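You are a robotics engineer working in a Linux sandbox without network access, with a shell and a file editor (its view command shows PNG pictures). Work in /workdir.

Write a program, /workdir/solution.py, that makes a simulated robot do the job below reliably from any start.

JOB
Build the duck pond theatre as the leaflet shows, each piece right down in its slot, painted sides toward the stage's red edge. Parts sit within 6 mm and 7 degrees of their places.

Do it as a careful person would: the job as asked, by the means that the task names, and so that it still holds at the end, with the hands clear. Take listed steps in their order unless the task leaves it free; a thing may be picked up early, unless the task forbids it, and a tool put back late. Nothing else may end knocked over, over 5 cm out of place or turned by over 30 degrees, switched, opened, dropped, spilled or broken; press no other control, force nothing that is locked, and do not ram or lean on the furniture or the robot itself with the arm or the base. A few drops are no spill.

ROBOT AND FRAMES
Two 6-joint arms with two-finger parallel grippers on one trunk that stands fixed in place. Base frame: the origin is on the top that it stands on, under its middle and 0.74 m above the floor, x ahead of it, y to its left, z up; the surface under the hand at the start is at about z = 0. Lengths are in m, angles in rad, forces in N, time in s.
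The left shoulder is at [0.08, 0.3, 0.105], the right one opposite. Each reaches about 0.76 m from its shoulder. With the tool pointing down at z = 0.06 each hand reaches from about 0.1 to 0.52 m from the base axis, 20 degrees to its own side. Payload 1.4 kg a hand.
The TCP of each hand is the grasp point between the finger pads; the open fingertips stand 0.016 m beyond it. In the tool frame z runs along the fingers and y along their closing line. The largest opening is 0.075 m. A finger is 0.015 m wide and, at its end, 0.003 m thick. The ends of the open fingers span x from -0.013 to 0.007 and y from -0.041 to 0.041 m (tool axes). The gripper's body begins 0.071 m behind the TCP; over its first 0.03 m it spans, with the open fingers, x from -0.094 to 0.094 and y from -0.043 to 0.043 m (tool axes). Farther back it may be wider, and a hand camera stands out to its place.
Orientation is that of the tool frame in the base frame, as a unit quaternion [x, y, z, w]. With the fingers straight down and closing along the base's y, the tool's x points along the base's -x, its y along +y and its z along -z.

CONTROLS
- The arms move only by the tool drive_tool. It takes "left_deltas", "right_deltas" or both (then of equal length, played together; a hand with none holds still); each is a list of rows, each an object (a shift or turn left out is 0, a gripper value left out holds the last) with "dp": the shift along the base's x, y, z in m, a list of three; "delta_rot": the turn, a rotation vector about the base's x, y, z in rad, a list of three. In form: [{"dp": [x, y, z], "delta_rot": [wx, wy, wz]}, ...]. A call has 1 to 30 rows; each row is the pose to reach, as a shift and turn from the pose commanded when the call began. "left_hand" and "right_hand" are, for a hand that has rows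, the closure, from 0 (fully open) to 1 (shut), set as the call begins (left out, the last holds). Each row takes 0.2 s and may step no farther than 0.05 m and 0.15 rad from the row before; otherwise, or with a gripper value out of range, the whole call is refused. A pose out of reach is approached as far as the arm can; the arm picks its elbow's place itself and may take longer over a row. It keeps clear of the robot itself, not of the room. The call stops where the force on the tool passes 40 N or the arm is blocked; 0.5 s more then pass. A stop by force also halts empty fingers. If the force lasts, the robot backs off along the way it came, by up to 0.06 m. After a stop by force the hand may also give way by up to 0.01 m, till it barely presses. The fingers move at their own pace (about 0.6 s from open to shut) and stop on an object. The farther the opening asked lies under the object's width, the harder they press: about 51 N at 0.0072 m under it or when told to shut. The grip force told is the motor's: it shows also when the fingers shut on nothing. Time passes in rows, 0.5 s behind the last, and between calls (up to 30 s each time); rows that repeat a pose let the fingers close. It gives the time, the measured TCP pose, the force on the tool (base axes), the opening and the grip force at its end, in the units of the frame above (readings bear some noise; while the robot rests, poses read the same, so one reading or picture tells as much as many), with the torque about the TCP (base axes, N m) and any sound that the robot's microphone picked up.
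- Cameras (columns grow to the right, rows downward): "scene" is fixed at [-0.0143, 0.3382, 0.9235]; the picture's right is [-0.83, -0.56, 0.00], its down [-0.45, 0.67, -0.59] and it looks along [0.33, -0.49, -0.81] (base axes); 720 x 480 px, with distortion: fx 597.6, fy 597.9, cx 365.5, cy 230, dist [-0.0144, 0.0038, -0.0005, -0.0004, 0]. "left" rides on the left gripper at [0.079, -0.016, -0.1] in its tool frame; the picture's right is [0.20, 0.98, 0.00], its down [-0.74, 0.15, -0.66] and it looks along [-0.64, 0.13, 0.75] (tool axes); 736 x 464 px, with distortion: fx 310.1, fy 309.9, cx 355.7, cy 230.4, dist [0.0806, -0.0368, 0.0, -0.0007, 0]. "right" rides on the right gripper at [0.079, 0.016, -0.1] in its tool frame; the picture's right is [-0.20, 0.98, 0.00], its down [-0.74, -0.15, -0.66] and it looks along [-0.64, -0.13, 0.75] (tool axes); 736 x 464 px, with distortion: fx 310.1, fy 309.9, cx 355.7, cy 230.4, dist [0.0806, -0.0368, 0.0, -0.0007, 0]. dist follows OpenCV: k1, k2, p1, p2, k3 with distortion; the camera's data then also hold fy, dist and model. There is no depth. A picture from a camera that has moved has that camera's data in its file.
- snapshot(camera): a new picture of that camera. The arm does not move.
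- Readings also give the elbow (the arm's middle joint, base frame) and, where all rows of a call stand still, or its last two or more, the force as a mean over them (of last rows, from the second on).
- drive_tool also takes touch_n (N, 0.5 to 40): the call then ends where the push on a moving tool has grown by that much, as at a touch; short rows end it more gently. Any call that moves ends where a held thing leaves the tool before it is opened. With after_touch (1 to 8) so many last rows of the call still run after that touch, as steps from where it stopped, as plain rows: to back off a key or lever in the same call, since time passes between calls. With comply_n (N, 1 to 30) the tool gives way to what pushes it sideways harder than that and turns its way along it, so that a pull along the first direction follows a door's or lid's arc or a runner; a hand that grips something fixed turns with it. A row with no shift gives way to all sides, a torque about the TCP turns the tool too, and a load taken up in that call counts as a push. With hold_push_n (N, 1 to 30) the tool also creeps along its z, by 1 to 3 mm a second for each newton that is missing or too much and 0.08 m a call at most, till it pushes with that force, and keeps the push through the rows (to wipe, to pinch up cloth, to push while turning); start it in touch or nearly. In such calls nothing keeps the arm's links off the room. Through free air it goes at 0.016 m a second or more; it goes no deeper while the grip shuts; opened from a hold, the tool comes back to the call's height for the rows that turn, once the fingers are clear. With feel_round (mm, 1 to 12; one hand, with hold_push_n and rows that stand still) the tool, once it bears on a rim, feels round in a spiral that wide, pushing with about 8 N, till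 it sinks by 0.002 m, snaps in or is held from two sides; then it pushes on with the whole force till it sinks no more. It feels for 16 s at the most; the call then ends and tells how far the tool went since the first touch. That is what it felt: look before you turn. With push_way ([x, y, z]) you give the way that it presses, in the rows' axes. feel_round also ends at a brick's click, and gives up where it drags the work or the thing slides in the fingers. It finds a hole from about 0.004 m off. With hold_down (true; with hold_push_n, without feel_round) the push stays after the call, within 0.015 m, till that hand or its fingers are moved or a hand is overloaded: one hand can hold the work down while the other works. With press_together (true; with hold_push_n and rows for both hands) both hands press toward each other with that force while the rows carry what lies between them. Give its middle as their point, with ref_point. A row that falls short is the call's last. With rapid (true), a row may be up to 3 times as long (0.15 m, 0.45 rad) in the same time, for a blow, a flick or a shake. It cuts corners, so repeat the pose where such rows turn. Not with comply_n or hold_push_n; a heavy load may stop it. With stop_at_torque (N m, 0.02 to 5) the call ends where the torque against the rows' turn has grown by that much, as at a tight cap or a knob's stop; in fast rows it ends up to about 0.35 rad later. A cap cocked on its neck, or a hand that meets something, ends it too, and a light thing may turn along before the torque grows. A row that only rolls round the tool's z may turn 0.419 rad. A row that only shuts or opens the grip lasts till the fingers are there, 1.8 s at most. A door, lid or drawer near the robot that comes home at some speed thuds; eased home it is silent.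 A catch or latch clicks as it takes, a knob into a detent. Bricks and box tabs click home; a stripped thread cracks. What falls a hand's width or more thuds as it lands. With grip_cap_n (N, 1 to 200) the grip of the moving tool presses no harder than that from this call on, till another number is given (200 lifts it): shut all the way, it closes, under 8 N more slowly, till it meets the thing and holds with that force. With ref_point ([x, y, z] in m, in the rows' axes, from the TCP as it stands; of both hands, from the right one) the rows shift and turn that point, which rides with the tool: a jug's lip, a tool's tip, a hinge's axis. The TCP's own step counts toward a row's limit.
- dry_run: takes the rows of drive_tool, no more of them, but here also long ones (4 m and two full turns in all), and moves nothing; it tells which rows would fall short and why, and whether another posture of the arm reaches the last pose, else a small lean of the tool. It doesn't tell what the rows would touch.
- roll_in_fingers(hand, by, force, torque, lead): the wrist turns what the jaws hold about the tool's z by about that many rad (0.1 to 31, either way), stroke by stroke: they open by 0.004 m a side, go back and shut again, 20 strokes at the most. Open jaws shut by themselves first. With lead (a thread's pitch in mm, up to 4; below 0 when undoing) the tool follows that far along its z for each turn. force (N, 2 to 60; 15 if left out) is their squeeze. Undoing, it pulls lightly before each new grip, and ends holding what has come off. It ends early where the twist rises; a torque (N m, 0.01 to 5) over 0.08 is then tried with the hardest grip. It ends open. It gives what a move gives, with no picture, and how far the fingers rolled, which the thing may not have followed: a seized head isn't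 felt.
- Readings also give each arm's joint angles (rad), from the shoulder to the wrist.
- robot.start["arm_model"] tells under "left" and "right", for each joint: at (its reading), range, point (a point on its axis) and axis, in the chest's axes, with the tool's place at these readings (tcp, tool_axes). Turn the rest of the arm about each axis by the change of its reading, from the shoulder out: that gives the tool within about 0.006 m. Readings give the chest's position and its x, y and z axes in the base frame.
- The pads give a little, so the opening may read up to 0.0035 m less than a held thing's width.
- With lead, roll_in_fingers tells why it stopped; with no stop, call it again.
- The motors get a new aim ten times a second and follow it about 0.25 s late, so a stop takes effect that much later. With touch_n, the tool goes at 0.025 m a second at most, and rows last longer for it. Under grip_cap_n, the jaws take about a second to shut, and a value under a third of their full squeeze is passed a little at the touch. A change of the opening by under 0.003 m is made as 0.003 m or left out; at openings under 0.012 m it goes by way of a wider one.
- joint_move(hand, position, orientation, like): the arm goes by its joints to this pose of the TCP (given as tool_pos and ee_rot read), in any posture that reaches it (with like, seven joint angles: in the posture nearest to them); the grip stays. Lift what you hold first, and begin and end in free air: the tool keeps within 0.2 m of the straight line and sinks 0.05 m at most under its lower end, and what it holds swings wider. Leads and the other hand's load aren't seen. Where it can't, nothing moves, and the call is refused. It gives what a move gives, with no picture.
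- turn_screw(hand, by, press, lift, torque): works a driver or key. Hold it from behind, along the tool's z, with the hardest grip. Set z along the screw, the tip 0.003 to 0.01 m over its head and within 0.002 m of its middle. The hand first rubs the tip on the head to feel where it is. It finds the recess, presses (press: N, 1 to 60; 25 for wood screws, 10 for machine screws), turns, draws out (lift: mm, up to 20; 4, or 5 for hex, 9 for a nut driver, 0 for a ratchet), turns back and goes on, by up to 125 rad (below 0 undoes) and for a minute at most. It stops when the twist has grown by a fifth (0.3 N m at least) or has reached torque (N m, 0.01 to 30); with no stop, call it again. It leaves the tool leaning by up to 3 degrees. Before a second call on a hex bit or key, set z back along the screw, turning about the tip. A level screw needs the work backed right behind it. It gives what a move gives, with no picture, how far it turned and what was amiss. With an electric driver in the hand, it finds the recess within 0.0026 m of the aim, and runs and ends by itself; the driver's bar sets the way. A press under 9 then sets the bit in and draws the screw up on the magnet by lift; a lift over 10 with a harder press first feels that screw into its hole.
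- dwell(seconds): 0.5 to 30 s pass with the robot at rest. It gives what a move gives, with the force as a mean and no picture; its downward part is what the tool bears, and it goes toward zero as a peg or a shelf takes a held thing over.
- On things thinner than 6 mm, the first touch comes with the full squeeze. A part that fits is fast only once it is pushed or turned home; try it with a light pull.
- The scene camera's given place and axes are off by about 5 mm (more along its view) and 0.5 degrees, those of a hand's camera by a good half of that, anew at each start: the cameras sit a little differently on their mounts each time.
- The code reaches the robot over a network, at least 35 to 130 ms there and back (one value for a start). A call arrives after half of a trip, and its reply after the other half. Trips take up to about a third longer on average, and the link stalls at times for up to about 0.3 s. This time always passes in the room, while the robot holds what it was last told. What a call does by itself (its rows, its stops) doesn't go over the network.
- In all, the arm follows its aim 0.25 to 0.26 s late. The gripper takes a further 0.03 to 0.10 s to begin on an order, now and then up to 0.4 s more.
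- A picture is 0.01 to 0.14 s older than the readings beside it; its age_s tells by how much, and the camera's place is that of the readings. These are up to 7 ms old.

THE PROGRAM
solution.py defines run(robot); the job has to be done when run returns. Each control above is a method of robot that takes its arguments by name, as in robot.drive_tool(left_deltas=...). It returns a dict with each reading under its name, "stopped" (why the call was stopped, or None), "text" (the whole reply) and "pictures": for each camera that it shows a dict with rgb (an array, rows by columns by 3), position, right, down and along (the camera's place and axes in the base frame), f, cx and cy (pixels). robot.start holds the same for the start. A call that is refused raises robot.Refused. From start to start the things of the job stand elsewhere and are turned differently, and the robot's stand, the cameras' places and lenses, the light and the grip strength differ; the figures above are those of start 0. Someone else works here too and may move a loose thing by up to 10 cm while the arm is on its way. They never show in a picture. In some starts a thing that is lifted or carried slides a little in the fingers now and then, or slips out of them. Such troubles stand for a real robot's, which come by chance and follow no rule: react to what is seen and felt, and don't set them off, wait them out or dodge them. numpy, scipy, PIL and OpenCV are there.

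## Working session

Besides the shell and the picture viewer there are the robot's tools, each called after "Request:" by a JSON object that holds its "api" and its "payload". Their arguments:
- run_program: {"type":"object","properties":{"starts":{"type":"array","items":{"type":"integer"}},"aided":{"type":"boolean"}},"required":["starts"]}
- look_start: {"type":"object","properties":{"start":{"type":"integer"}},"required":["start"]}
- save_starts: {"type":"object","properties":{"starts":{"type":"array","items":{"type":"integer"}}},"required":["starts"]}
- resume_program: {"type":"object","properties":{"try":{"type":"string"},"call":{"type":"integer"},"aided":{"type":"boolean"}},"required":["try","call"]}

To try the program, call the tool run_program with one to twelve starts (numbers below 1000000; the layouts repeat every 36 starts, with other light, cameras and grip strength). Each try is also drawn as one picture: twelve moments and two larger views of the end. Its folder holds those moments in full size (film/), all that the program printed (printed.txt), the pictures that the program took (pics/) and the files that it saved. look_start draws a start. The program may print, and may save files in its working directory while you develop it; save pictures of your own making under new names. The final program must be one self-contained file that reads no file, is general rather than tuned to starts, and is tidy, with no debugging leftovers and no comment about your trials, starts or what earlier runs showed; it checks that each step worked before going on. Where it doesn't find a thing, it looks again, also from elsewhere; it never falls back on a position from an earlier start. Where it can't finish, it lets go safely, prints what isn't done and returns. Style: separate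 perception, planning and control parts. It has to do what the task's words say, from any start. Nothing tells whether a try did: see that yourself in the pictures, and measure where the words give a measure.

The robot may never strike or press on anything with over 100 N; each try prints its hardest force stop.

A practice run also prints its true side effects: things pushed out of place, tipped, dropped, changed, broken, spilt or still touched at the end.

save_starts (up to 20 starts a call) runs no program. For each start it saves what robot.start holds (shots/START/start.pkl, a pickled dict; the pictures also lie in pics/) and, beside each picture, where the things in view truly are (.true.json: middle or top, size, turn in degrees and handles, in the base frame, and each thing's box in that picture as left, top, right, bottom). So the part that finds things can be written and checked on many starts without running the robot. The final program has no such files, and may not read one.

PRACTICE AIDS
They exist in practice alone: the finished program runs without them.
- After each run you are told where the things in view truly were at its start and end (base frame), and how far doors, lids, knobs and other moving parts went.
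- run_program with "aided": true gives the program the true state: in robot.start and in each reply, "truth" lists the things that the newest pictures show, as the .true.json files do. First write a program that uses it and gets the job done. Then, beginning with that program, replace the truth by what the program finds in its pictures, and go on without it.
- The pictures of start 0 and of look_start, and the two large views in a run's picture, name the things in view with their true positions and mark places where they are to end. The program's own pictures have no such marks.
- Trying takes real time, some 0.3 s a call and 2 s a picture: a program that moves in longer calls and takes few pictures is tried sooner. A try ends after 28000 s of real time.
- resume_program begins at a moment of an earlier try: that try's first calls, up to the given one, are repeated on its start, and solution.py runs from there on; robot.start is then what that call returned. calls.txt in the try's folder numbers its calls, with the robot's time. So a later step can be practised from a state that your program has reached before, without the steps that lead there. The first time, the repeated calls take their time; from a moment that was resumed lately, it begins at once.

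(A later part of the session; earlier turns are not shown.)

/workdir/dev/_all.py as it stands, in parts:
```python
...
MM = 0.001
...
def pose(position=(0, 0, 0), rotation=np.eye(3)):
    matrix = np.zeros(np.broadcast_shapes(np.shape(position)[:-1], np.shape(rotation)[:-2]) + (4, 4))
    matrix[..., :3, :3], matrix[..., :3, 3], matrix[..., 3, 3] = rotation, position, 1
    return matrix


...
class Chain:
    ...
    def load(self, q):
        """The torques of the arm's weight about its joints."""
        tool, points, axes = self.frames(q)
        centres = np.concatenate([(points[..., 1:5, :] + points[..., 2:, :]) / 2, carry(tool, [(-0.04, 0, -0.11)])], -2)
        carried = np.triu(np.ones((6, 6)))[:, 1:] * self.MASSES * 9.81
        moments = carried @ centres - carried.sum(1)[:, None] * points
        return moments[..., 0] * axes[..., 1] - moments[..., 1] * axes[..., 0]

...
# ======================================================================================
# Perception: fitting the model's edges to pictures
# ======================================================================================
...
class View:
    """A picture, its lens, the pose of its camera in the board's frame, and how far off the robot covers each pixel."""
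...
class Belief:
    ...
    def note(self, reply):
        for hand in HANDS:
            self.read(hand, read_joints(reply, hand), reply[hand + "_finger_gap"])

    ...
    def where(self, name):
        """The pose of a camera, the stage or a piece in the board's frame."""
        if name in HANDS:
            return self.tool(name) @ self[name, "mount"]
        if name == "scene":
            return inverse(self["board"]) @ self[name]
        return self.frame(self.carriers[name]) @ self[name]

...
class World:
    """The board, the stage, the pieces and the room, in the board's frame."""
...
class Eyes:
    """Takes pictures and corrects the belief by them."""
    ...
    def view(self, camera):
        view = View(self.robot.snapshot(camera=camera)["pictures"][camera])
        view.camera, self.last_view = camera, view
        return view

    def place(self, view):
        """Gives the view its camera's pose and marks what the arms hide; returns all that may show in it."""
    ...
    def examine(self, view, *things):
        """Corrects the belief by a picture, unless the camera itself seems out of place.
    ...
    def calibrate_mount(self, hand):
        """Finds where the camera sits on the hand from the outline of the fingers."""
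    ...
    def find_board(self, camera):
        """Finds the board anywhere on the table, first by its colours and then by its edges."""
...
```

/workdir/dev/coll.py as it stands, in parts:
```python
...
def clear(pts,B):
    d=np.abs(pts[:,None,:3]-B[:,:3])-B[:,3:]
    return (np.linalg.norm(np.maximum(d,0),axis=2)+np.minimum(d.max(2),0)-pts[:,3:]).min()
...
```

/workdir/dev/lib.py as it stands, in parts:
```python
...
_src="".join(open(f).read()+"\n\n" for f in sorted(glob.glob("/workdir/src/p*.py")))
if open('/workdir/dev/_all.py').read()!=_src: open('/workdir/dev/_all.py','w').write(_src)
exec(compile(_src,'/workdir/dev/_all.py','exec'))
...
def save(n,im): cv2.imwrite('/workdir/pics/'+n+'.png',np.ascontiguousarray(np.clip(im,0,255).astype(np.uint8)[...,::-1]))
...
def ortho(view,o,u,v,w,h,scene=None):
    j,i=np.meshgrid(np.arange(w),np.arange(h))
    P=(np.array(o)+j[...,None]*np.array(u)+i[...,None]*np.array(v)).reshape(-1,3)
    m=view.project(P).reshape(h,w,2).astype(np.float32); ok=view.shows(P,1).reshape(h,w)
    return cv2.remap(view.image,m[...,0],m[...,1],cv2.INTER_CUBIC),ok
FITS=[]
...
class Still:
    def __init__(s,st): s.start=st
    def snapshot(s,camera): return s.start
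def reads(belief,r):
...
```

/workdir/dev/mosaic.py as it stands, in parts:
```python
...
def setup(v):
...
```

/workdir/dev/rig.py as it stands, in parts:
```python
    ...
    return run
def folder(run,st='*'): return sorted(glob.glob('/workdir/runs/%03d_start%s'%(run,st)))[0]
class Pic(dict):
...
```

```bash
cd /workdir/runs; for s in 82 6 15 16; do echo "== $s"; grep -E "leaflet |locate|failed" 019_start$s/full.txt | grep -v -E " look |proposal" | head -30; done; grep "proposal arch" 019_start82/full.txt | head -24
```

```text
== 82
  [12] leaflet False [252.9   0.   -0. ] [-0.1 28.   0.2]
  [16] leaflet False [259.5  -7.8  -0. ] [-0.1 28.   0.4]
  [18] leaflet False [259.5  -8.3  -0. ] [-0.1 28.   0.4]
  [21] leaflet False [254.1  -1.4  -0. ] [-0.1 28.   0.2]
  [25] leaflet False [254.   -1.4  -0. ] [-0.1 28.   0.2]
  [27] leaflet False [254.5  -1.4  -0. ] [-0.1 28.   0.2]
  [30] locate arch left True False [162.    0.   28.6] [0. 0. 0.]
  [33] locate arch right False False [162.    0.   28.6] [0. 0. 0.]
  [35] locate arch right False False [162.    0.   28.6] [0. 0. 0.]
  [39] locate arch left False True [202.9 -81.8  35.3] [  84.2   37.6 -130.4]
  [43] locate arch right True False [202.9 -81.8  35.3] [  84.2   37.6 -130.4]
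  [46] locate arch left False False [202.9 -81.8  35.3] [  84.2   37.6 -130.4]
  [49] locate arch right False False [202.9 -81.8  35.3] [  84.2   37.6 -130.4]
  [51] locate arch right False False [202.9 -81.8  35.3] [  84.2   37.6 -130.4]
  [54] locate arch left False False [202.9 -81.8  35.3] [  84.2   37.6 -130.4]
  [57] locate arch right False False [202.9 -81.8  35.3] [  84.2   37.6 -130.4]
  [59] locate arch right False False [202.9 -81.8  35.3] [  84.2   37.6 -130.4]
  [62] locate arch left False False [202.9 -81.8  35.3] [  84.2   37.6 -130.4]
  [64] locate arch left False False [202.9 -81.8  35.3] [  84.2   37.6 -130.4]
  [67] locate arch right False False [202.9 -81.8  35.3] [  84.2   37.6 -130.4]
A step failed: the arch is not to be found
  [79] leaflet False [251.3  -7.   -0. ] [-0.2 28.   0.9]
  [81] leaflet False [263.6 -14.8  -0. ] [-0.2 28.   0.6]
  [83] leaflet False [257.5  -8.2  -0. ] [ 0.  28.  -0.2]
  [86] leaflet False [255.9  -8.4  -0. ] [-0.1 28.   0.3]
  [88] leaflet False [255.9  -8.4  -0. ] [-0.1 28.   0.3]
  [91] leaflet False [267.9  -2.3  -0. ] [-0.1 28.   0.4]
  [95] locate arch right False False [202.9 -81.8  35.3] [  84.2   37.6 -130.4]
  [97] locate arch right False False [202.9 -81.8  35.3] [  84.2   37.6 -130.4]
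  [99] locate arch right False False [202.9 -81.8  35.3] [  84.2   37.6 -130.4]
== 6
  [12] leaflet False [247.6  -0.2  -0. ] [-0.1 28.   0.4]
  [16] leaflet False [247.6  -0.2  -0. ] [-0.1 28.   0.4]
  [18] leaflet False [254.5  -9.9  -0. ] [-0.4 28.   1.6]
  [21] leaflet False [252.7  -8.8  -0. ] [-0.4 28.   1.6]
  [25] leaflet False [252.6  -8.8  -0. ] [-0.4 28.   1.6]
  [27] leaflet False [252.6  -8.7  -0. ] [-0.4 28.   1.6]
  [30] locate arch left True False [162.    0.   28.6] [0. 0. 0.]
  [34] locate arch right False False [162.    0.   28.6] [0. 0. 0.]
  [36] locate arch right False False [162.    0.   28.6] [0. 0. 0.]
  [39] locate arch left False False [162.    0.   28.6] [0. 0. 0.]
  [42] locate arch right False True [235.1  42.    6.6] [128.8  -0.3 120.6]
  [44] locate arch right True False [235.1  42.    6.6] [128.8  -0.3 120.6]
  [46] locate arch right False False [235.1  42.    6.6] [128.8  -0.3 120.6]
  [48] locate arch right False False [235.1  42.    6.6] [128.8  -0.3 120.6]
  [51] locate arch left False False [235.1  42.    6.6] [128.8  -0.3 120.6]
  [54] locate arch right False False [235.1  42.    6.6] [128.8  -0.3 120.6]
  [56] locate arch right False False [235.1  42.    6.6] [128.8  -0.3 120.6]
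  [59] locate arch left False False [235.1  42.    6.6] [128.8  -0.3 120.6]
  [61] locate arch left False True [212.8  43.4  13.4] [  1.  -63.7   0.5]
  [64] locate arch right True False [212.8  43.4  13.4] [  1.  -63.7   0.5]
A step failed: the arch is not to be found
  [76] leaflet False [251.5  -8.1  -0. ] [-0.2 28.   0.9]
  [78] leaflet False [251.4  -7.9  -0. ] [-0.2 28.   0.8]
  [80] leaflet False [252.6  -8.4  -0. ] [-0.2 28.   0.8]
  [83] leaflet False [252.6  -8.5  -0. ] [-0.2 28.   0.8]
  [85] leaflet False [252.6  -8.5  -0. ] [-0.2 28.   0.8]
  [87] leaflet False [262.7  -9.5  -0. ] [-0.2 28.   0.8]
  [91] locate arch left False False [212.8  43.4  13.4] [  1.  -63.7   0.5]
  [94] locate arch right False False [212.8  43.4  13.4] [  1.  -63.7   0.5]
  [97] locate arch right False True [220.4  37.8  21.7] [ -1.8   0.9 179.9]
== 15
  [13] leaflet False [252.   -0.4  -0. ] [-0.1 28.   0.2]
  [17] leaflet False [252.   -0.4  -0. ] [-0.1 28.   0.2]
  [19] leaflet False [255.4  -8.9  -0. ] [ 0.  28.  -0.2]
  [22] leaflet False [251.    0.8  -0. ] [-0.  28.  -0.1]
  [26] leaflet False [251.4   1.1  -0. ] [-0. 28. -0.]
  [28] leaflet False [251.4   1.1  -0. ] [-0. 28. -0.]
  [31] locate arch right True True [ 218.7 -126.    22.8] [ 0.6  0.4 -1.5]
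  [33] locate arch right True True [ 220.5 -129.2   22.4] [-0.5 -1.2 -2.2]
  [35] locate arch right True True [ 220.5 -128.1   21. ] [ 0.   0.6 -2. ]
== 16
  [13] leaflet False [245.  -91.1  -0. ] [-0.3 28.   1.1]
  [17] leaflet False [245.3 -94.4  -0. ] [-0.4 28.   1.5]
  [19] leaflet False [245.3 -94.4  -0. ] [-0.4 28.   1.5]
  [22] leaflet False [245.3 -94.4  -0. ] [-0.4 28.   1.6]
  [27] leaflet False [245.3 -94.4  -0. ] [-0.4 28.   1.6]
  [30] leaflet False [245.3 -94.1  -0. ] [-0.4 28.   1.5]
  [33] locate arch right True True [193.6 -15.8  29.6] [0.1 1.1 2.2]
  [35] locate arch right True True [193.9 -16.1  29.4] [-0.1  1.2  2.1]
  [37] locate arch right True True [194.  -16.1  29.1] [-0.   1.8  2.1]
  [30] proposal arch 344.2815300524235 0.02683460510827442 -0.7104430803565497 [158.3   2.8  27.5] [-0.4 -3.4  0.9]
  [30] proposal arch 342.96046245098114 0.030076296703094654 -0.7187674177354408 [158.2   2.8  27.6] [-0.3 -0.6  0.9]
  [30] proposal arch 0 0.0 0.0 [ -23.  -267.   176.7] [-0.  0.  0.]
  [30] proposal arch 95.28670931173932 0.17840893155815593 0.17530423148312324 [ 222.3 -173.9   18. ] [  71.8    1.5 -159.7]
  [30] proposal arch 86.30623623804046 0.330455045345161 0.132142128035075 [ 201.1 -108.5   33.3] [ 21.2 -66.4  12.8]
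  [30] proposal arch 82.57796382613128 0.32819110338748575 0.15665140051111448 [ 204.1 -118.2   31. ] [ 23.9 -69.3  13.6]
  [30] proposal arch 84.89292199296791 0.10601590555153129 0.031037161908037056 [ 219.6 -231.3   28. ] [ -4.7 -59.2   0.8]
  [33] proposal arch 417.21404963731766 0.04554017300356164 -0.6096598782085959 [163.1   0.   28.9] [0.  5.9 0. ]
  [33] proposal arch 416.6975390315056 0.052796088143771416 -0.6106380568155924 [163.1  -0.1  28.9] [-0.1  6.   0. ]
  [33] proposal arch 0 0.0 0.0 [ -23.  -267.   176.7] [ 0. -0.  0.]
  [33] proposal arch 54.07388725454336 0.1093962208049878 0.025696867132922574 [ 186.8 -125.    53.1] [ 84.5 -63.7  44.5]
  [33] proposal arch 51.570917452992646 0.445987799634643 0.12268700503772059 [ 209.1 -217.6   36.3] [-87.4  36.7 132.4]
  [33] proposal arch 49.917792536307594 0.4873805177040333 0.1128796593831061 [ 255.4 -142.5   15. ] [  1.6 -69.5   0.2]
  [33] proposal arch 28.980187062738526 0.5175950026660232 0.11781754619535571 [ 267.2 -243.8   14.2] [  89.9    4.5 -149.9]
  [35] proposal arch 193.4114693779461 0.0 -0.246976451899402 [162.1  -0.   28.6] [-0.1 -1.7  0.2]
  [35] proposal arch 193.4114648768001 0.0 -0.24697651739336976 [162.1  -0.   28.6] [-0.1 -1.7  0.2]
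  [35] proposal arch 0 0.0 0.0 [ -23.  -267.   176.7] [-0. -0.  0.]
  [35] proposal arch 106.0 0.11320754716981132 -0.15955784905957773 [229.6 -65.8  22.3] [ -4.4 -35.4  -4.7]
  [35] proposal arch 103.0 0.02912621359223301 0.20443538358412333 [ 219.1 -179.4   20.1] [  65.5    3.5 -164.8]
  [35] proposal arch 107.0 0.037383177570093455 0.19245442289517434 [ 214.4 -181.8   23.3] [  2.9 -45.8   2.3]
  [35] proposal arch 106.0 0.0660377358490566 0.20276406504011343 [ 215.9 -177.2   20.1] [ -0.8 -42.3   2.5]
  [39] proposal arch 356.03716066657216 0.025278260233145933 -0.5595920248434779 [162.3  -0.2  28.8] [-0.1  0.5 -0.1]
  [39] proposal arch 355.2633211829234 0.022518508168426536 -0.5559878448159797 [162.3  -0.2  28.8] [-0.1  0.1 -0.2]
  [39] proposal arch 0 0.0 0.0 [ -23.  -267.   176.7] [-0.  0. -0.]
```

```bash
cd /workdir/runs; python3 - <<'EOF'
import pickle
for s in (1,2,3,4,5):
    d=pickle.load(open(f'019_start{s}/log.pkl','rb'))
    print(s,[(k+1,[round(kw[h+'_hand'],2) for h in('left','right') if h+'_hand' in kw],[round(r[h+'_finger_gap'],4) for h in('left','right') if h+'_hand' in kw],[r[h+'_gripper_force'] for h in('left','right') if h+'_hand' in kw]) for k,(n,kw,r) in enumerate(d['log']) if 'left_hand' in kw or 'right_hand' in kw])
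EOF
grep -v -E " look |proposal|settle" 019_start4/full.txt | tail -50
```

```text
1 [(14, [0.81], [0.014], [0.2]), (23, [0.81], [0.0138], [0.0]), (40, [1.0], [0.0034], [50.9]), (45, [0.6], [0.0304], [0.0]), (46, [1.0], [0.0027], [51.1]), (125, [0.56], [0.0324], [0.1])]
2 [(14, [0.81], [0.0141], [0.0]), (23, [0.81], [0.014], [0.0]), (33, [0.73], [0.02], [0.0]), (38, [1.0], [0.0091], [58.4]), (42, [0.6], [0.0301], [0.0]), (43, [1.0], [0.009], [57.8]), (122, [0.8], [0.015], [0.0])]
3 [(14, [0.81], [0.0141], [0.0]), (23, [0.81], [0.0137], [0.1]), (39, [1.0], [0.0037], [51.0]), (44, [0.6], [0.0296], [0.1]), (45, [1.0], [0.0], [39.0])]
4 [(14, [0.81], [0.014], [0.1]), (23, [0.81], [0.0137], [0.0]), (39, [1.0], [0.0032], [50.3]), (43, [0.6], [0.0302], [0.0]), (44, [1.0], [0.0], [36.5]), (52, [0.5], [0.038], [0.1]), (58, [1.0], [0.0165], [0.4]), (60, [0.92], [0.006], [0.1]), (67, [0.52], [0.036], [0.0]), (73, [1.0], [0.0], [0.0]), (74, [0.92], [0.006], [0.1]), (80, [0.47], [0.04], [0.0]), (87, [1.0], [0.0293], [18.2]), (100, [1.0], [0.0034], [50.1]), (101, [0.46], [0.0402], [0.0]), (123, [0.88], [0.0088], [0.1])]
5 [(14, [0.81], [0.0137], [0.0]), (23, [0.81], [0.0143], [0.0]), (37, [1.0], [0.0032], [53.2]), (41, [0.6], [0.03], [0.1]), (42, [1.0], [0.0029], [53.2]), (80, [0.56], [0.0328], [0.1])]
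  [13] jolted leaflet
  [13] leaflet False [240.  -66.9  -0. ] [-0.4 28.   1.6]
  [17] jolted leaflet
  [17] leaflet False [249.4 -80.8  -0. ] [-0.3 28.   1.2]
  [19] leaflet False [245.9 -77.3  -0. ] [-0.4 28.   1.3]
  [22] leaflet False [245.8 -77.3  -0. ] [-0.4 28.   1.3]
  [27] leaflet False [245.8 -77.3  -0. ] [-0.4 28.   1.4]
  [30] jolted leaflet
  [30] leaflet False [252.9 -67.6  -0. ] [-0.3 28.   1.3]
  [33] locate arch right True True [161.7   0.1  29.8] [0.2 0.5 0.2]
== [33] long wave t=95 cpu=22
  [33] grasp long wave right [ 0.  0. -1.] [ 0.  0. 15.] 0.004
  [39] shut [ 0.   0.3  1.3  0.9 -2.6 -1.8] 0.0032 0.004
  [41] grip [0.9 0.  0.6 1.7 5.  1.8]
== [44] long wave t=124 cpu=25
A step failed: the long wave has slipped out of the right hand
== [44] long wave t=124 cpu=25
  [48] locate long wave right True True [ 101.2 -257.9   26.5] [-0.3 89.3  0.4]
  [51] locate long wave right True True [ 101.4 -259.4   27.8] [-0.6 89.6 -0.3]
  [51] grasp long wave right [ 0.8 -0.5  0.1] [-11.1 -39.   13. ] 0.027740426276465183
!! 58 drive_tool stopped in row 3 (right hand): the held thing left the tool; the commanded pose is now the measured one ["right joints allow a turn about the tool's z of: [1.047, -3.142]", 'stopped in row 3 (right hand): the held thing left the tool; the commanded pose is now the measured one']
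A step failed: the right arm stopped: stopped in row 3 (right hand): the held thing left the tool; the commanded pose is now the measured one
== [61] long wave t=188 cpu=50
  [64] locate long wave right True True [  83.7 -259.8   19.4] [ 0.  65.7  0.3]
  [66] locate long wave right True True [  83.5 -260.2   20.2] [ 0.1 68.2  0.3]
  [66] grasp long wave right [ 0.9  0.4 -0.1] [ -7.2 -87.8  14.2] 0.026122380308322816
  [71] jolted long wave
  [73] shut [  0.5  -0.9   0.6   3.1 -12.7  -2.7] 0.0 0.026122380308322816
A step failed: the fingers have missed the long wave
== [75] long wave t=234 cpu=67
  [77] locate long wave right True True [  82.4 -257.2   19.9] [ 5.8 67.6 -3.7]
  [79] locate long wave right True True [  81.8 -258.6   21.2] [ 5.4 70.9 -4.5]
  [79] grasp long wave right [ 0.9 -0.4 -0. ] [-10.3  66.2  14.7] 0.02960100367971686
  [87] shut [ 0.8  0.8  0.2 -0.6  4.6  6.7] 0.0293 0.02960100367971686
  [89] grip [  0.   -0.4  -0.5 -18.3   8.1  23.4]
== [89] long wave t=288 cpu=89
  [89] grasp long wave left [ 0.  -0.3 -0.9] [  0. -11.  24.] 0.004
  [100] shut [ -1.2  -1.   -0.6 -10.2   0.3  -5.1] 0.0034 0.004
== [103] long wave t=333 cpu=96
  [110] jolted long wave
  [118] lined [ 0.  -0.3  0.5  5.3 -1.2  9.1] 4 [-0.1  0.1 -1.   1.8  0.9  0. ]
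  [119] plunged [-0.7 -1.7  7.6 -0.  -1.7  6.8] 0
  [122] sunk [-0.2  0.5  0.3 -0.2  0.5  0.6] True -0.05293758805369425
  [126] left [-0.1  0.4  0.1 -0.1  0.4  0.2] True 0.0010565013914311833
  [130] survey long wav:True/-8
== [130] end t=392 cpu=108
```

```bash
cd /workdir; grep -E "look (1[0-9]|2[0-9]|30) " runs/019_start82/full.txt | cut -c1-150 | head -40; python3 - <<'EOF'
import cv2,numpy as np
ims=[cv2.imread('/workdir/runs/019_start82/fits/%04d.png'%n)[::-1,::-1] for n in (12,16,21,30,33,35)]
im=np.vstack([np.hstack(ims[i:i+2]) for i in (0,2,4)]); cv2.imwrite('/workdir/pics/a.png',im)
EOF
```

```text
    look 10 scene b:619/0.98 stage:672/0.86 [-0.  0. -0.  0. -0.1 -0.1] [ 0.  0.  0. -0.3 -0.4 -0. ]
    look 12 left b:848/0.98 stage:765/0.87 [ 3.2  1.4 -4.5 46.1 -78.1 -33. ] [ 0.1 0.1 0.1 -0.7 -0.2 -0.4]
    look 12 left b:875/0.98 stage:765/0.87 leafl:131/0.44 [-0.1 -0.1 -0.2 -0.9 0.1 -0.3] [ 0.1 0.1 0.1 -0.8 -0. -0.2] [ 0.2 0.  0. -0.1 0.1 -0.1]
    look 12 left b:875/0.98 stage:765/0.87 leafl:129/0.72 J:leafl [-0.2 -0.1 -0.3 -1. -0.1 -0.3] [ 0.1 0.1 0.1 -0.8 -0.1 -0.2] [ 4.8 0.2 0.  0. -0. -8
    look 14 left b:51/0.94 b:59/0.88 [ 0.2 -0.  0.1 0.1 -1.  0.3]
    look 16 left b:151/0.97 stage:923/0.83 [-0.4 -2.7 0.3 -1.7 -0.1 -0. ] [-0.1 0.  0.1 -0.2 -0.3 0.5]
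    look 16 left b:157/0.98 stage:930/0.84 leafl:193/0.30 [-0. -0.1 -0.  0.4 0.3 0.2] [-0.1 0.  0.1 -0.2 -0.  0.5] [ 0.5 -1.1 0. -0.5 0.1 2.3]
    look 16 left b:158/0.98 stage:930/0.85 leafl:220/0.79 J:leafl [-0.4 -0.1 -0.2 -0. -2.  0.1] [-0.2 0.  0.1 -0.1 -1.3 0.3] [ 6.6 -7.8 -0.1 -0.  0.9 
    look 18 left b:740/0.96 stage:734/0.91 [-0.4 -1. -1.  0.4 -1.6 -1.8] [ 0.1 -0.  0.1 -0.3 -0.3 0. ]
    look 18 left b:741/0.96 stage:734/0.92 leafl:101/0.62 [-0. -0.1 0.  0.1 -0.1 0.1] [ 0.1 -0.  0.1 -0.3 -0.2 0. ] [ 0. -0.5 0.  0.1 -0.1 -1.1]
    look 18 left b:740/0.96 stage:734/0.92 leafl:107/0.77 J:leafl [-0. -0. -0.  0.1 -0.2 -0. ] [ 0.1 -0.  0.1 -0.3 -0.3 0. ] [ 0.7 -4.6 0.  0.  0.1 -3
    look 18 left b:740/0.96 stage:734/0.92 leafl:104/0.76 J:leafl [-0. -0. -0.  0.1 -0.3 -0. ] [ 0.1 -0.  0.1 -0.3 -0.3 0. ] [ 0.9 -4.7 -0.  0.  0.1 -
    look 21 right b:589/0.96 stage:847/0.84 [ -5.7 17.9 -0.1 85. -67.2 -89.8] [ 0. -0.  0.1 0.2 -0.1 0.1]
    look 21 right b:589/0.95 stage:850/0.84 leafl:222/0.10 [-0.4 -0. -0.9 -2.2 -1.1 -2.4] [0.1 0. 0.1 0.3 0.1 0.1] [-0.4 0.5 -0. -0.  0. -0.1]
    look 21 right b:588/0.95 stage:850/0.83 leafl:232/0.64 J:leafl [-0.3 -0.1 -0.8 -2.1 -0.6 -2.3] [0.1 0. 0.1 0.4 0.3 0.1] [-5.4 6.8 -0. -0.  0. -2.2
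    look 21 right b:588/0.96 stage:850/0.84 leafl:232/0.63 J:leafl [-0.3 -0.1 -0.8 -2.1 -0.5 -2.3] [0.1 0. 0.1 0.3 0.3 0.1] [-5.5 6.9 0. -0. -0. -2.3]
    look 23 right b:63/0.92 b:54/0.96 [ 0.4 -0.4 0.3 -1.8 -1.1 -2.4]
    look 25 right b:278/0.90 stage:1033/0.77 [-3.8 -1.6 0.4 -1.2 1.3 -3.4] [-0.1 0.  0.  0.3 0.3 -0. ]
    look 25 right b:281/0.92 stage:1031/0.77 leafl:284/0.44 [-0. -0.  0. -0.1 -0.4 -0.1] [-0.1 -0.  0.  0.3 0.2 -0.1] [ 0.  0.2 0.  0.5 -0.1 1. ]
    look 25 right b:285/0.91 stage:1032/0.77 leafl:290/0.52 J:leafl [-0.2 -0. -0.1 0. -1.6 -0. ] [-0.1 0.  0.  0.2 -0.4 0. ] [ 1.4 4.1 -0.  0.4 0.3 -1
    look 25 right b:285/0.91 stage:1034/0.77 leafl:289/0.52 J:leafl [-0.2 -0. -0.1 0. -1.6 0. ] [-0.1 0.  0.  0.2 -0.4 0. ] [ 1.4 4.2 -0.  0.4 0.4 -1.
    look 25 right b:280/0.92 stage:1030/0.77 [-0.1 -0. -0.  0.1 -0.5 -0. ] [-0.1 0.  0.  0.4 0.1 -0.1]
    look 27 right b:364/0.96 stage:1172/0.90 [ 0.8 0.3 -1.2 -1.2 -5.1 0.1] [ 0. -0.  0.1 0. -0.  0.1]
    look 27 right b:367/0.96 stage:1173/0.90 leafl:88/0.66 [ 0. -0. -0.1 -0.1 -0.  0.1] [ 0. -0.  0.1 -0.  0.1 0.2] [ 0.4 -0.  0.  0.1 -0. -0.7]
    look 27 right b:367/0.96 stage:1172/0.90 leafl:104/0.72 J:leafl [-0. -0. -0.1 -0.2 -0.4 0. ] [ 0. -0.  0.1 -0. -0.1 0.1] [ 1.2 7.4 0.  0.1 0.1 -0.
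    look 27 right b:367/0.96 stage:1173/0.90 leafl:108/0.73 J:leafl [-0. -0. -0.2 -0.1 -0.5 0. ] [ 0. -0.  0.1 -0. -0.1 0.2] [ 1.3 7.7 0.  0.  0.1 -0.
    look 30 left b:143/0.98 stage:538/1.00 [-0.5 -0.2 0.4 -0.6 -2.6 -0.9] [ 0. -0.  0.  0. -0.3 -0. ]
    look 30 left b:223/0.86 stage:538/1.00 [-0.2 -0. -0.2 -0.1 -1.3 0.1] [ 0. -0.  0. -0. -0.4 0. ]
    look 30 left b:156/0.98 arch:344/0.03 [-0.1 -0. -0. -0. -0.3 -0. ] [ -2.5  2.7 -1.1 -6.2 -59.1 16.6]
    look 30 left b:157/0.98 arch:342/0.03 [-0.1 -0. -0. -0. -0.3 -0. ] [ -3.6  2.7 -1.1 -5.5 -10.4 16.3]
    look 30 left b:223/0.86 arch:0/0.00 [-0.1 -0. -0.1 -0.1 -0.7 0.1] [-0. 0. 0. -0. 0. 0.]
    look 30 left b:223/0.88 arch:95/0.18 [-0.1 -0. -0.1 -0.1 -0.7 0.1] [ -0.4  0.5 -1.6 -11.6 113.1 -7.8]
    look 30 left b:223/0.86 arch:86/0.33 [-0.1 -0. -0.1 -0.1 -0.7 0.1] [ 0.2  2.4 -1.6 -25.9 60.4 43.4]
    look 30 left b:223/0.86 arch:82/0.33 [-0.1 -0. -0.1 -0.1 -0.7 0.1] [  0.9  1.9  -6.7 -140.3 325.4 104.3]
    look 30 left b:223/0.86 arch:84/0.11 [-0.1 -0. -0.1 -0.1 -0.7 0.1] [  4.1  0.1  2.4  50.1 -107.6 -42.3]
```

View /workdir/pics/a.png

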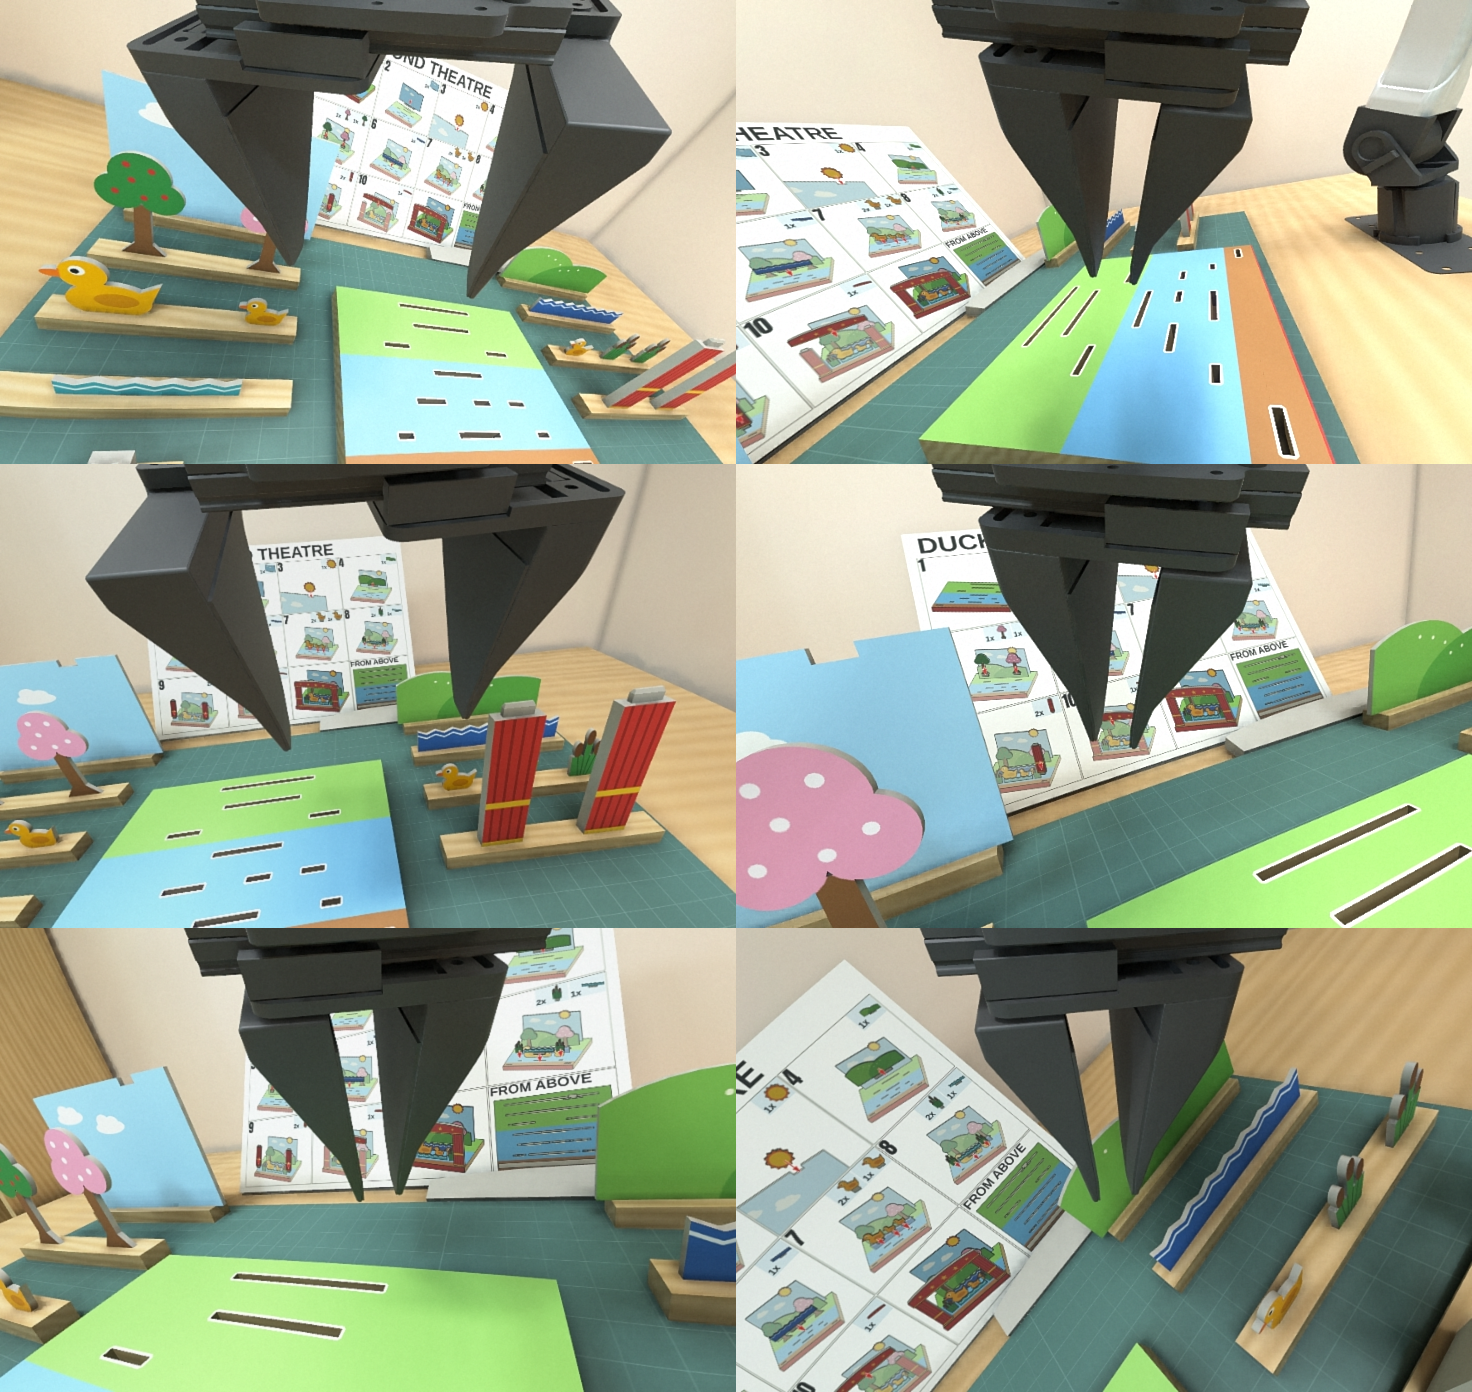

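```bash
cd /workdir; cat > dev/replay.py <<'EOF'
import sys; sys.path.insert(0,'/workdir/dev')
import lib
from lib import *
lib.SAY=lambda *a:0
def replay(run,st,upto,setup=None):
    f=sorted(glob.glob('/workdir/runs/%03d_start%s'%(run,st)))[0]; d=pickle.load(open(f+'/log.pkl','rb'))
    pics={v['n']:v['pic'] for v in d['views']}; mount={v['n'] for v in d['views'] if v['targets']==[None,None]}
    class R:
        def snapshot(s,camera): return {'pictures':{camera:dict(pics[s.n],rgb=cv2.imread(f+'/fits/%04d.png'%s.n)[...,::-1])}}
    r=R(); w=World(); e=Eyes(r,w); first=next(x[2] for x in d['log'] if x[0]!='snapshot'); w.belief.note(first); views={}
    if setup: setup(w)
    for n,(name,kw,rep) in enumerate(d['log'][:upto],1):
        r.n=n
        if name!='snapshot': w.belief.note(rep)
        elif n==1: e.find_board('scene')
        elif n in mount: e.calibrate_mount(kw['camera'])
        elif n in pics: v=views[n]=e.view(kw['camera']); v.sight=e.examine(v); v.scene=e.place(v)
    FITS.clear()
    return w,e,views
EOF
cat > dev/t70.py <<'EOF'
from replay import *
w,e,V=replay(19,82,70)
pickle.dump([(n,v.pose,v.cover,v.image.astype(np.uint8),v.focal,v.centre,v.lens) for n,v in V.items()],open('/tmp/v82.pkl','wb'))
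print({n:(v.camera,v.pose[:3,3].round(2).tolist()) for n,v in V.items()})
EOF
python3 dev/t70.py; cat > dev/t71.py <<'EOF'
from replay import *
from scipy.optimize import minimize
V={}
for n,p,c,im,f,ce,le in pickle.load(open('/tmp/v82.pkl','rb')):
    v=View.__new__(View); v.pose,v.cover,v.image,v.focal,v.centre,v.lens=p,c,im.astype(np.float32),f,ce,le; v.size=np.array(im.shape[1::-1]); V[n]=v
def orth(v,x0,lean,s=1.0):
    up=np.array([np.sin(lean),0,np.cos(lean)]); o=np.array([x0,.23,0])+up*.32
    im,ok=ortho(v,o,np.array([0,-s*MM,0]),-up*s*MM,int(460/s),int(335/s)); return im,ok&(im.max(2)>100)
use=[n for n,v in V.items() if n>11 and orth(v,.248,.49,3)[1].mean()>.12 and v.size[0]==736]; print(use)
def cost(p):
    L=[orth(V[n],p[0]*MM,np.radians(p[1]),2) for n in use]; t=0
    G=[]
    for im,ok in L:
        g=np.log(im[...,2]+20); g=cv2.GaussianBlur(g,(0,0),1)-cv2.GaussianBlur(g,(0,0),4); ok=cv2.erode(ok.astype(np.uint8),np.ones((5,5))); ok[:,:12]=0; ok[:,-12:]=0; G.append(np.clip(g,-.2,.2)*ok)
    G=np.array(G); return -((G.sum(0)**2).sum()-(G**2).sum())/(G**2).sum()
for x0 in (244,248,252,256): print(x0,[round(cost((x0,l)),2) for l in (26,28,30,32,34)])
r=minimize(cost,(248,30),method='Nelder-Mead',options=dict(xatol=.05,fatol=1e-3,initial_simplex=[(248,30),(250,30),(248,31)])); print(r.x,r.fun)
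L=[orth(V[n],r.x[0]*MM,np.radians(r.x[1]),1/3) for n in use]
st=np.array([np.where(ok[...,None],im,np.nan) for im,ok in L],np.float32); m=np.nan_to_num(np.nanmedian(st,0)).astype(np.uint8).copy()
for y in range(-200,201,50): cv2.putText(m,str(y),(int((230-y)*3)-10,14),0,.45,(255,0,255),1); m[16:30,int((230-y)*3)]=(255,0,255)
for z in range(0,301,50): cv2.putText(m,str(z),(2,int((320-z)*3)-3),0,.45,(255,0,255),1); m[int((320-z)*3),:40]=(255,0,255)
save('a',m)
EOF
python3 dev/t71.py 2>&1 | tail
```

```text
{10: ('scene', [-0.38, 0.46, 0.83]), 12: ('left', [-0.15, 0.22, 0.29]), 16: ('left', [-0.07, 0.23, 0.15]), 18: ('left', [-0.19, 0.27, 0.17]), 21: ('right', [-0.2, -0.11, 0.27]), 25: ('right', [-0.09, -0.22, 0.19]), 27: ('right', [-0.17, -0.13, 0.22]), 30: ('left', [-0.02, 0.13, 0.16]), 33: ('right', [-0.03, -0.11, 0.14]), 35: ('right', [-0.0, -0.18, 0.24]), 39: ('left', [-0.06, 0.13, 0.14]), 43: ('right', [0.03, -0.18, 0.2]), 46: ('left', [-0.09, 0.33, 0.24]), 49: ('right', [-0.17, -0.06, 0.13]), 51: ('right', [-0.24, -0.09, 0.17]), 54: ('left', [-0.16, 0.31, 0.24]), 57: ('right', [-0.21, -0.06, 0.23]), 59: ('right', [-0.35, -0.09, 0.23]), 62: ('left', [-0.3, 0.32, 0.25]), 64: ('left', [-0.02, 0.16, 0.15]), 67: ('right', [0.07, -0.47, 0.2]), 68: ('scene', [-0.38, 0.46, 0.83])}
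/workdir/dev/t71.py:14: RuntimeWarning: invalid value encountered in log
  g=np.log(im[...,2]+20); g=cv2.GaussianBlur(g,(0,0),1)-cv2.GaussianBlur(g,(0,0),4); ok=cv2.erode(ok.astype(np.uint8),np.ones((5,5))); ok[:,:12]=0; ok[:,-12:]=0; G.append(np.clip(g,-.2,.2)*ok)
/workdir/dev/t71.py:19: RuntimeWarning: All-NaN slice encountered
  st=np.array([np.where(ok[...,None],im,np.nan) for im,ok in L],np.float32); m=np.nan_to_num(np.nanmedian(st,0)).astype(np.uint8).copy()
[12, 16, 18, 21, 25, 27, 30, 33, 35, 39, 43, 46, 49, 51, 54, 57, 64]
244 [np.float32(nan), np.float32(nan), np.float32(nan), np.float32(nan), np.float32(nan)]
248 [np.float32(nan), np.float32(nan), np.float32(nan), np.float32(nan), np.float32(nan)]
252 [np.float32(nan), np.float32(nan), np.float32(nan), np.float32(nan), np.float32(nan)]
256 [np.float32(nan), np.float32(nan), np.float32(nan), np.float32(nan), np.float32(nan)]
[248.  30.] nan
```

```bash
cd /workdir; sed -i 's/np.log(im\[...,2\]+20)/np.log(np.maximum(im[...,2],0)+20)/' dev/t71.py; python3 -W ignore dev/t71.py 2>&1 | tail -6
```

```text
[12, 16, 18, 21, 25, 27, 30, 33, 35, 39, 43, 46, 49, 51, 54, 57, 64]
244 [np.float32(-5.81), np.float32(-6.43), np.float32(-6.69), np.float32(-5.95), np.float32(-5.2)]
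248 [np.float32(-6.22), np.float32(-6.46), np.float32(-5.9), np.float32(-5.05), np.float32(-4.47)]
252 [np.float32(-5.94), np.float32(-5.72), np.float32(-4.89), np.float32(-4.27), np.float32(-3.77)]
256 [np.float32(-5.36), np.float32(-4.78), np.float32(-4.09), np.float32(-3.59), np.float32(-3.25)]
[243.2807  29.6963] -6.805884838104248
```

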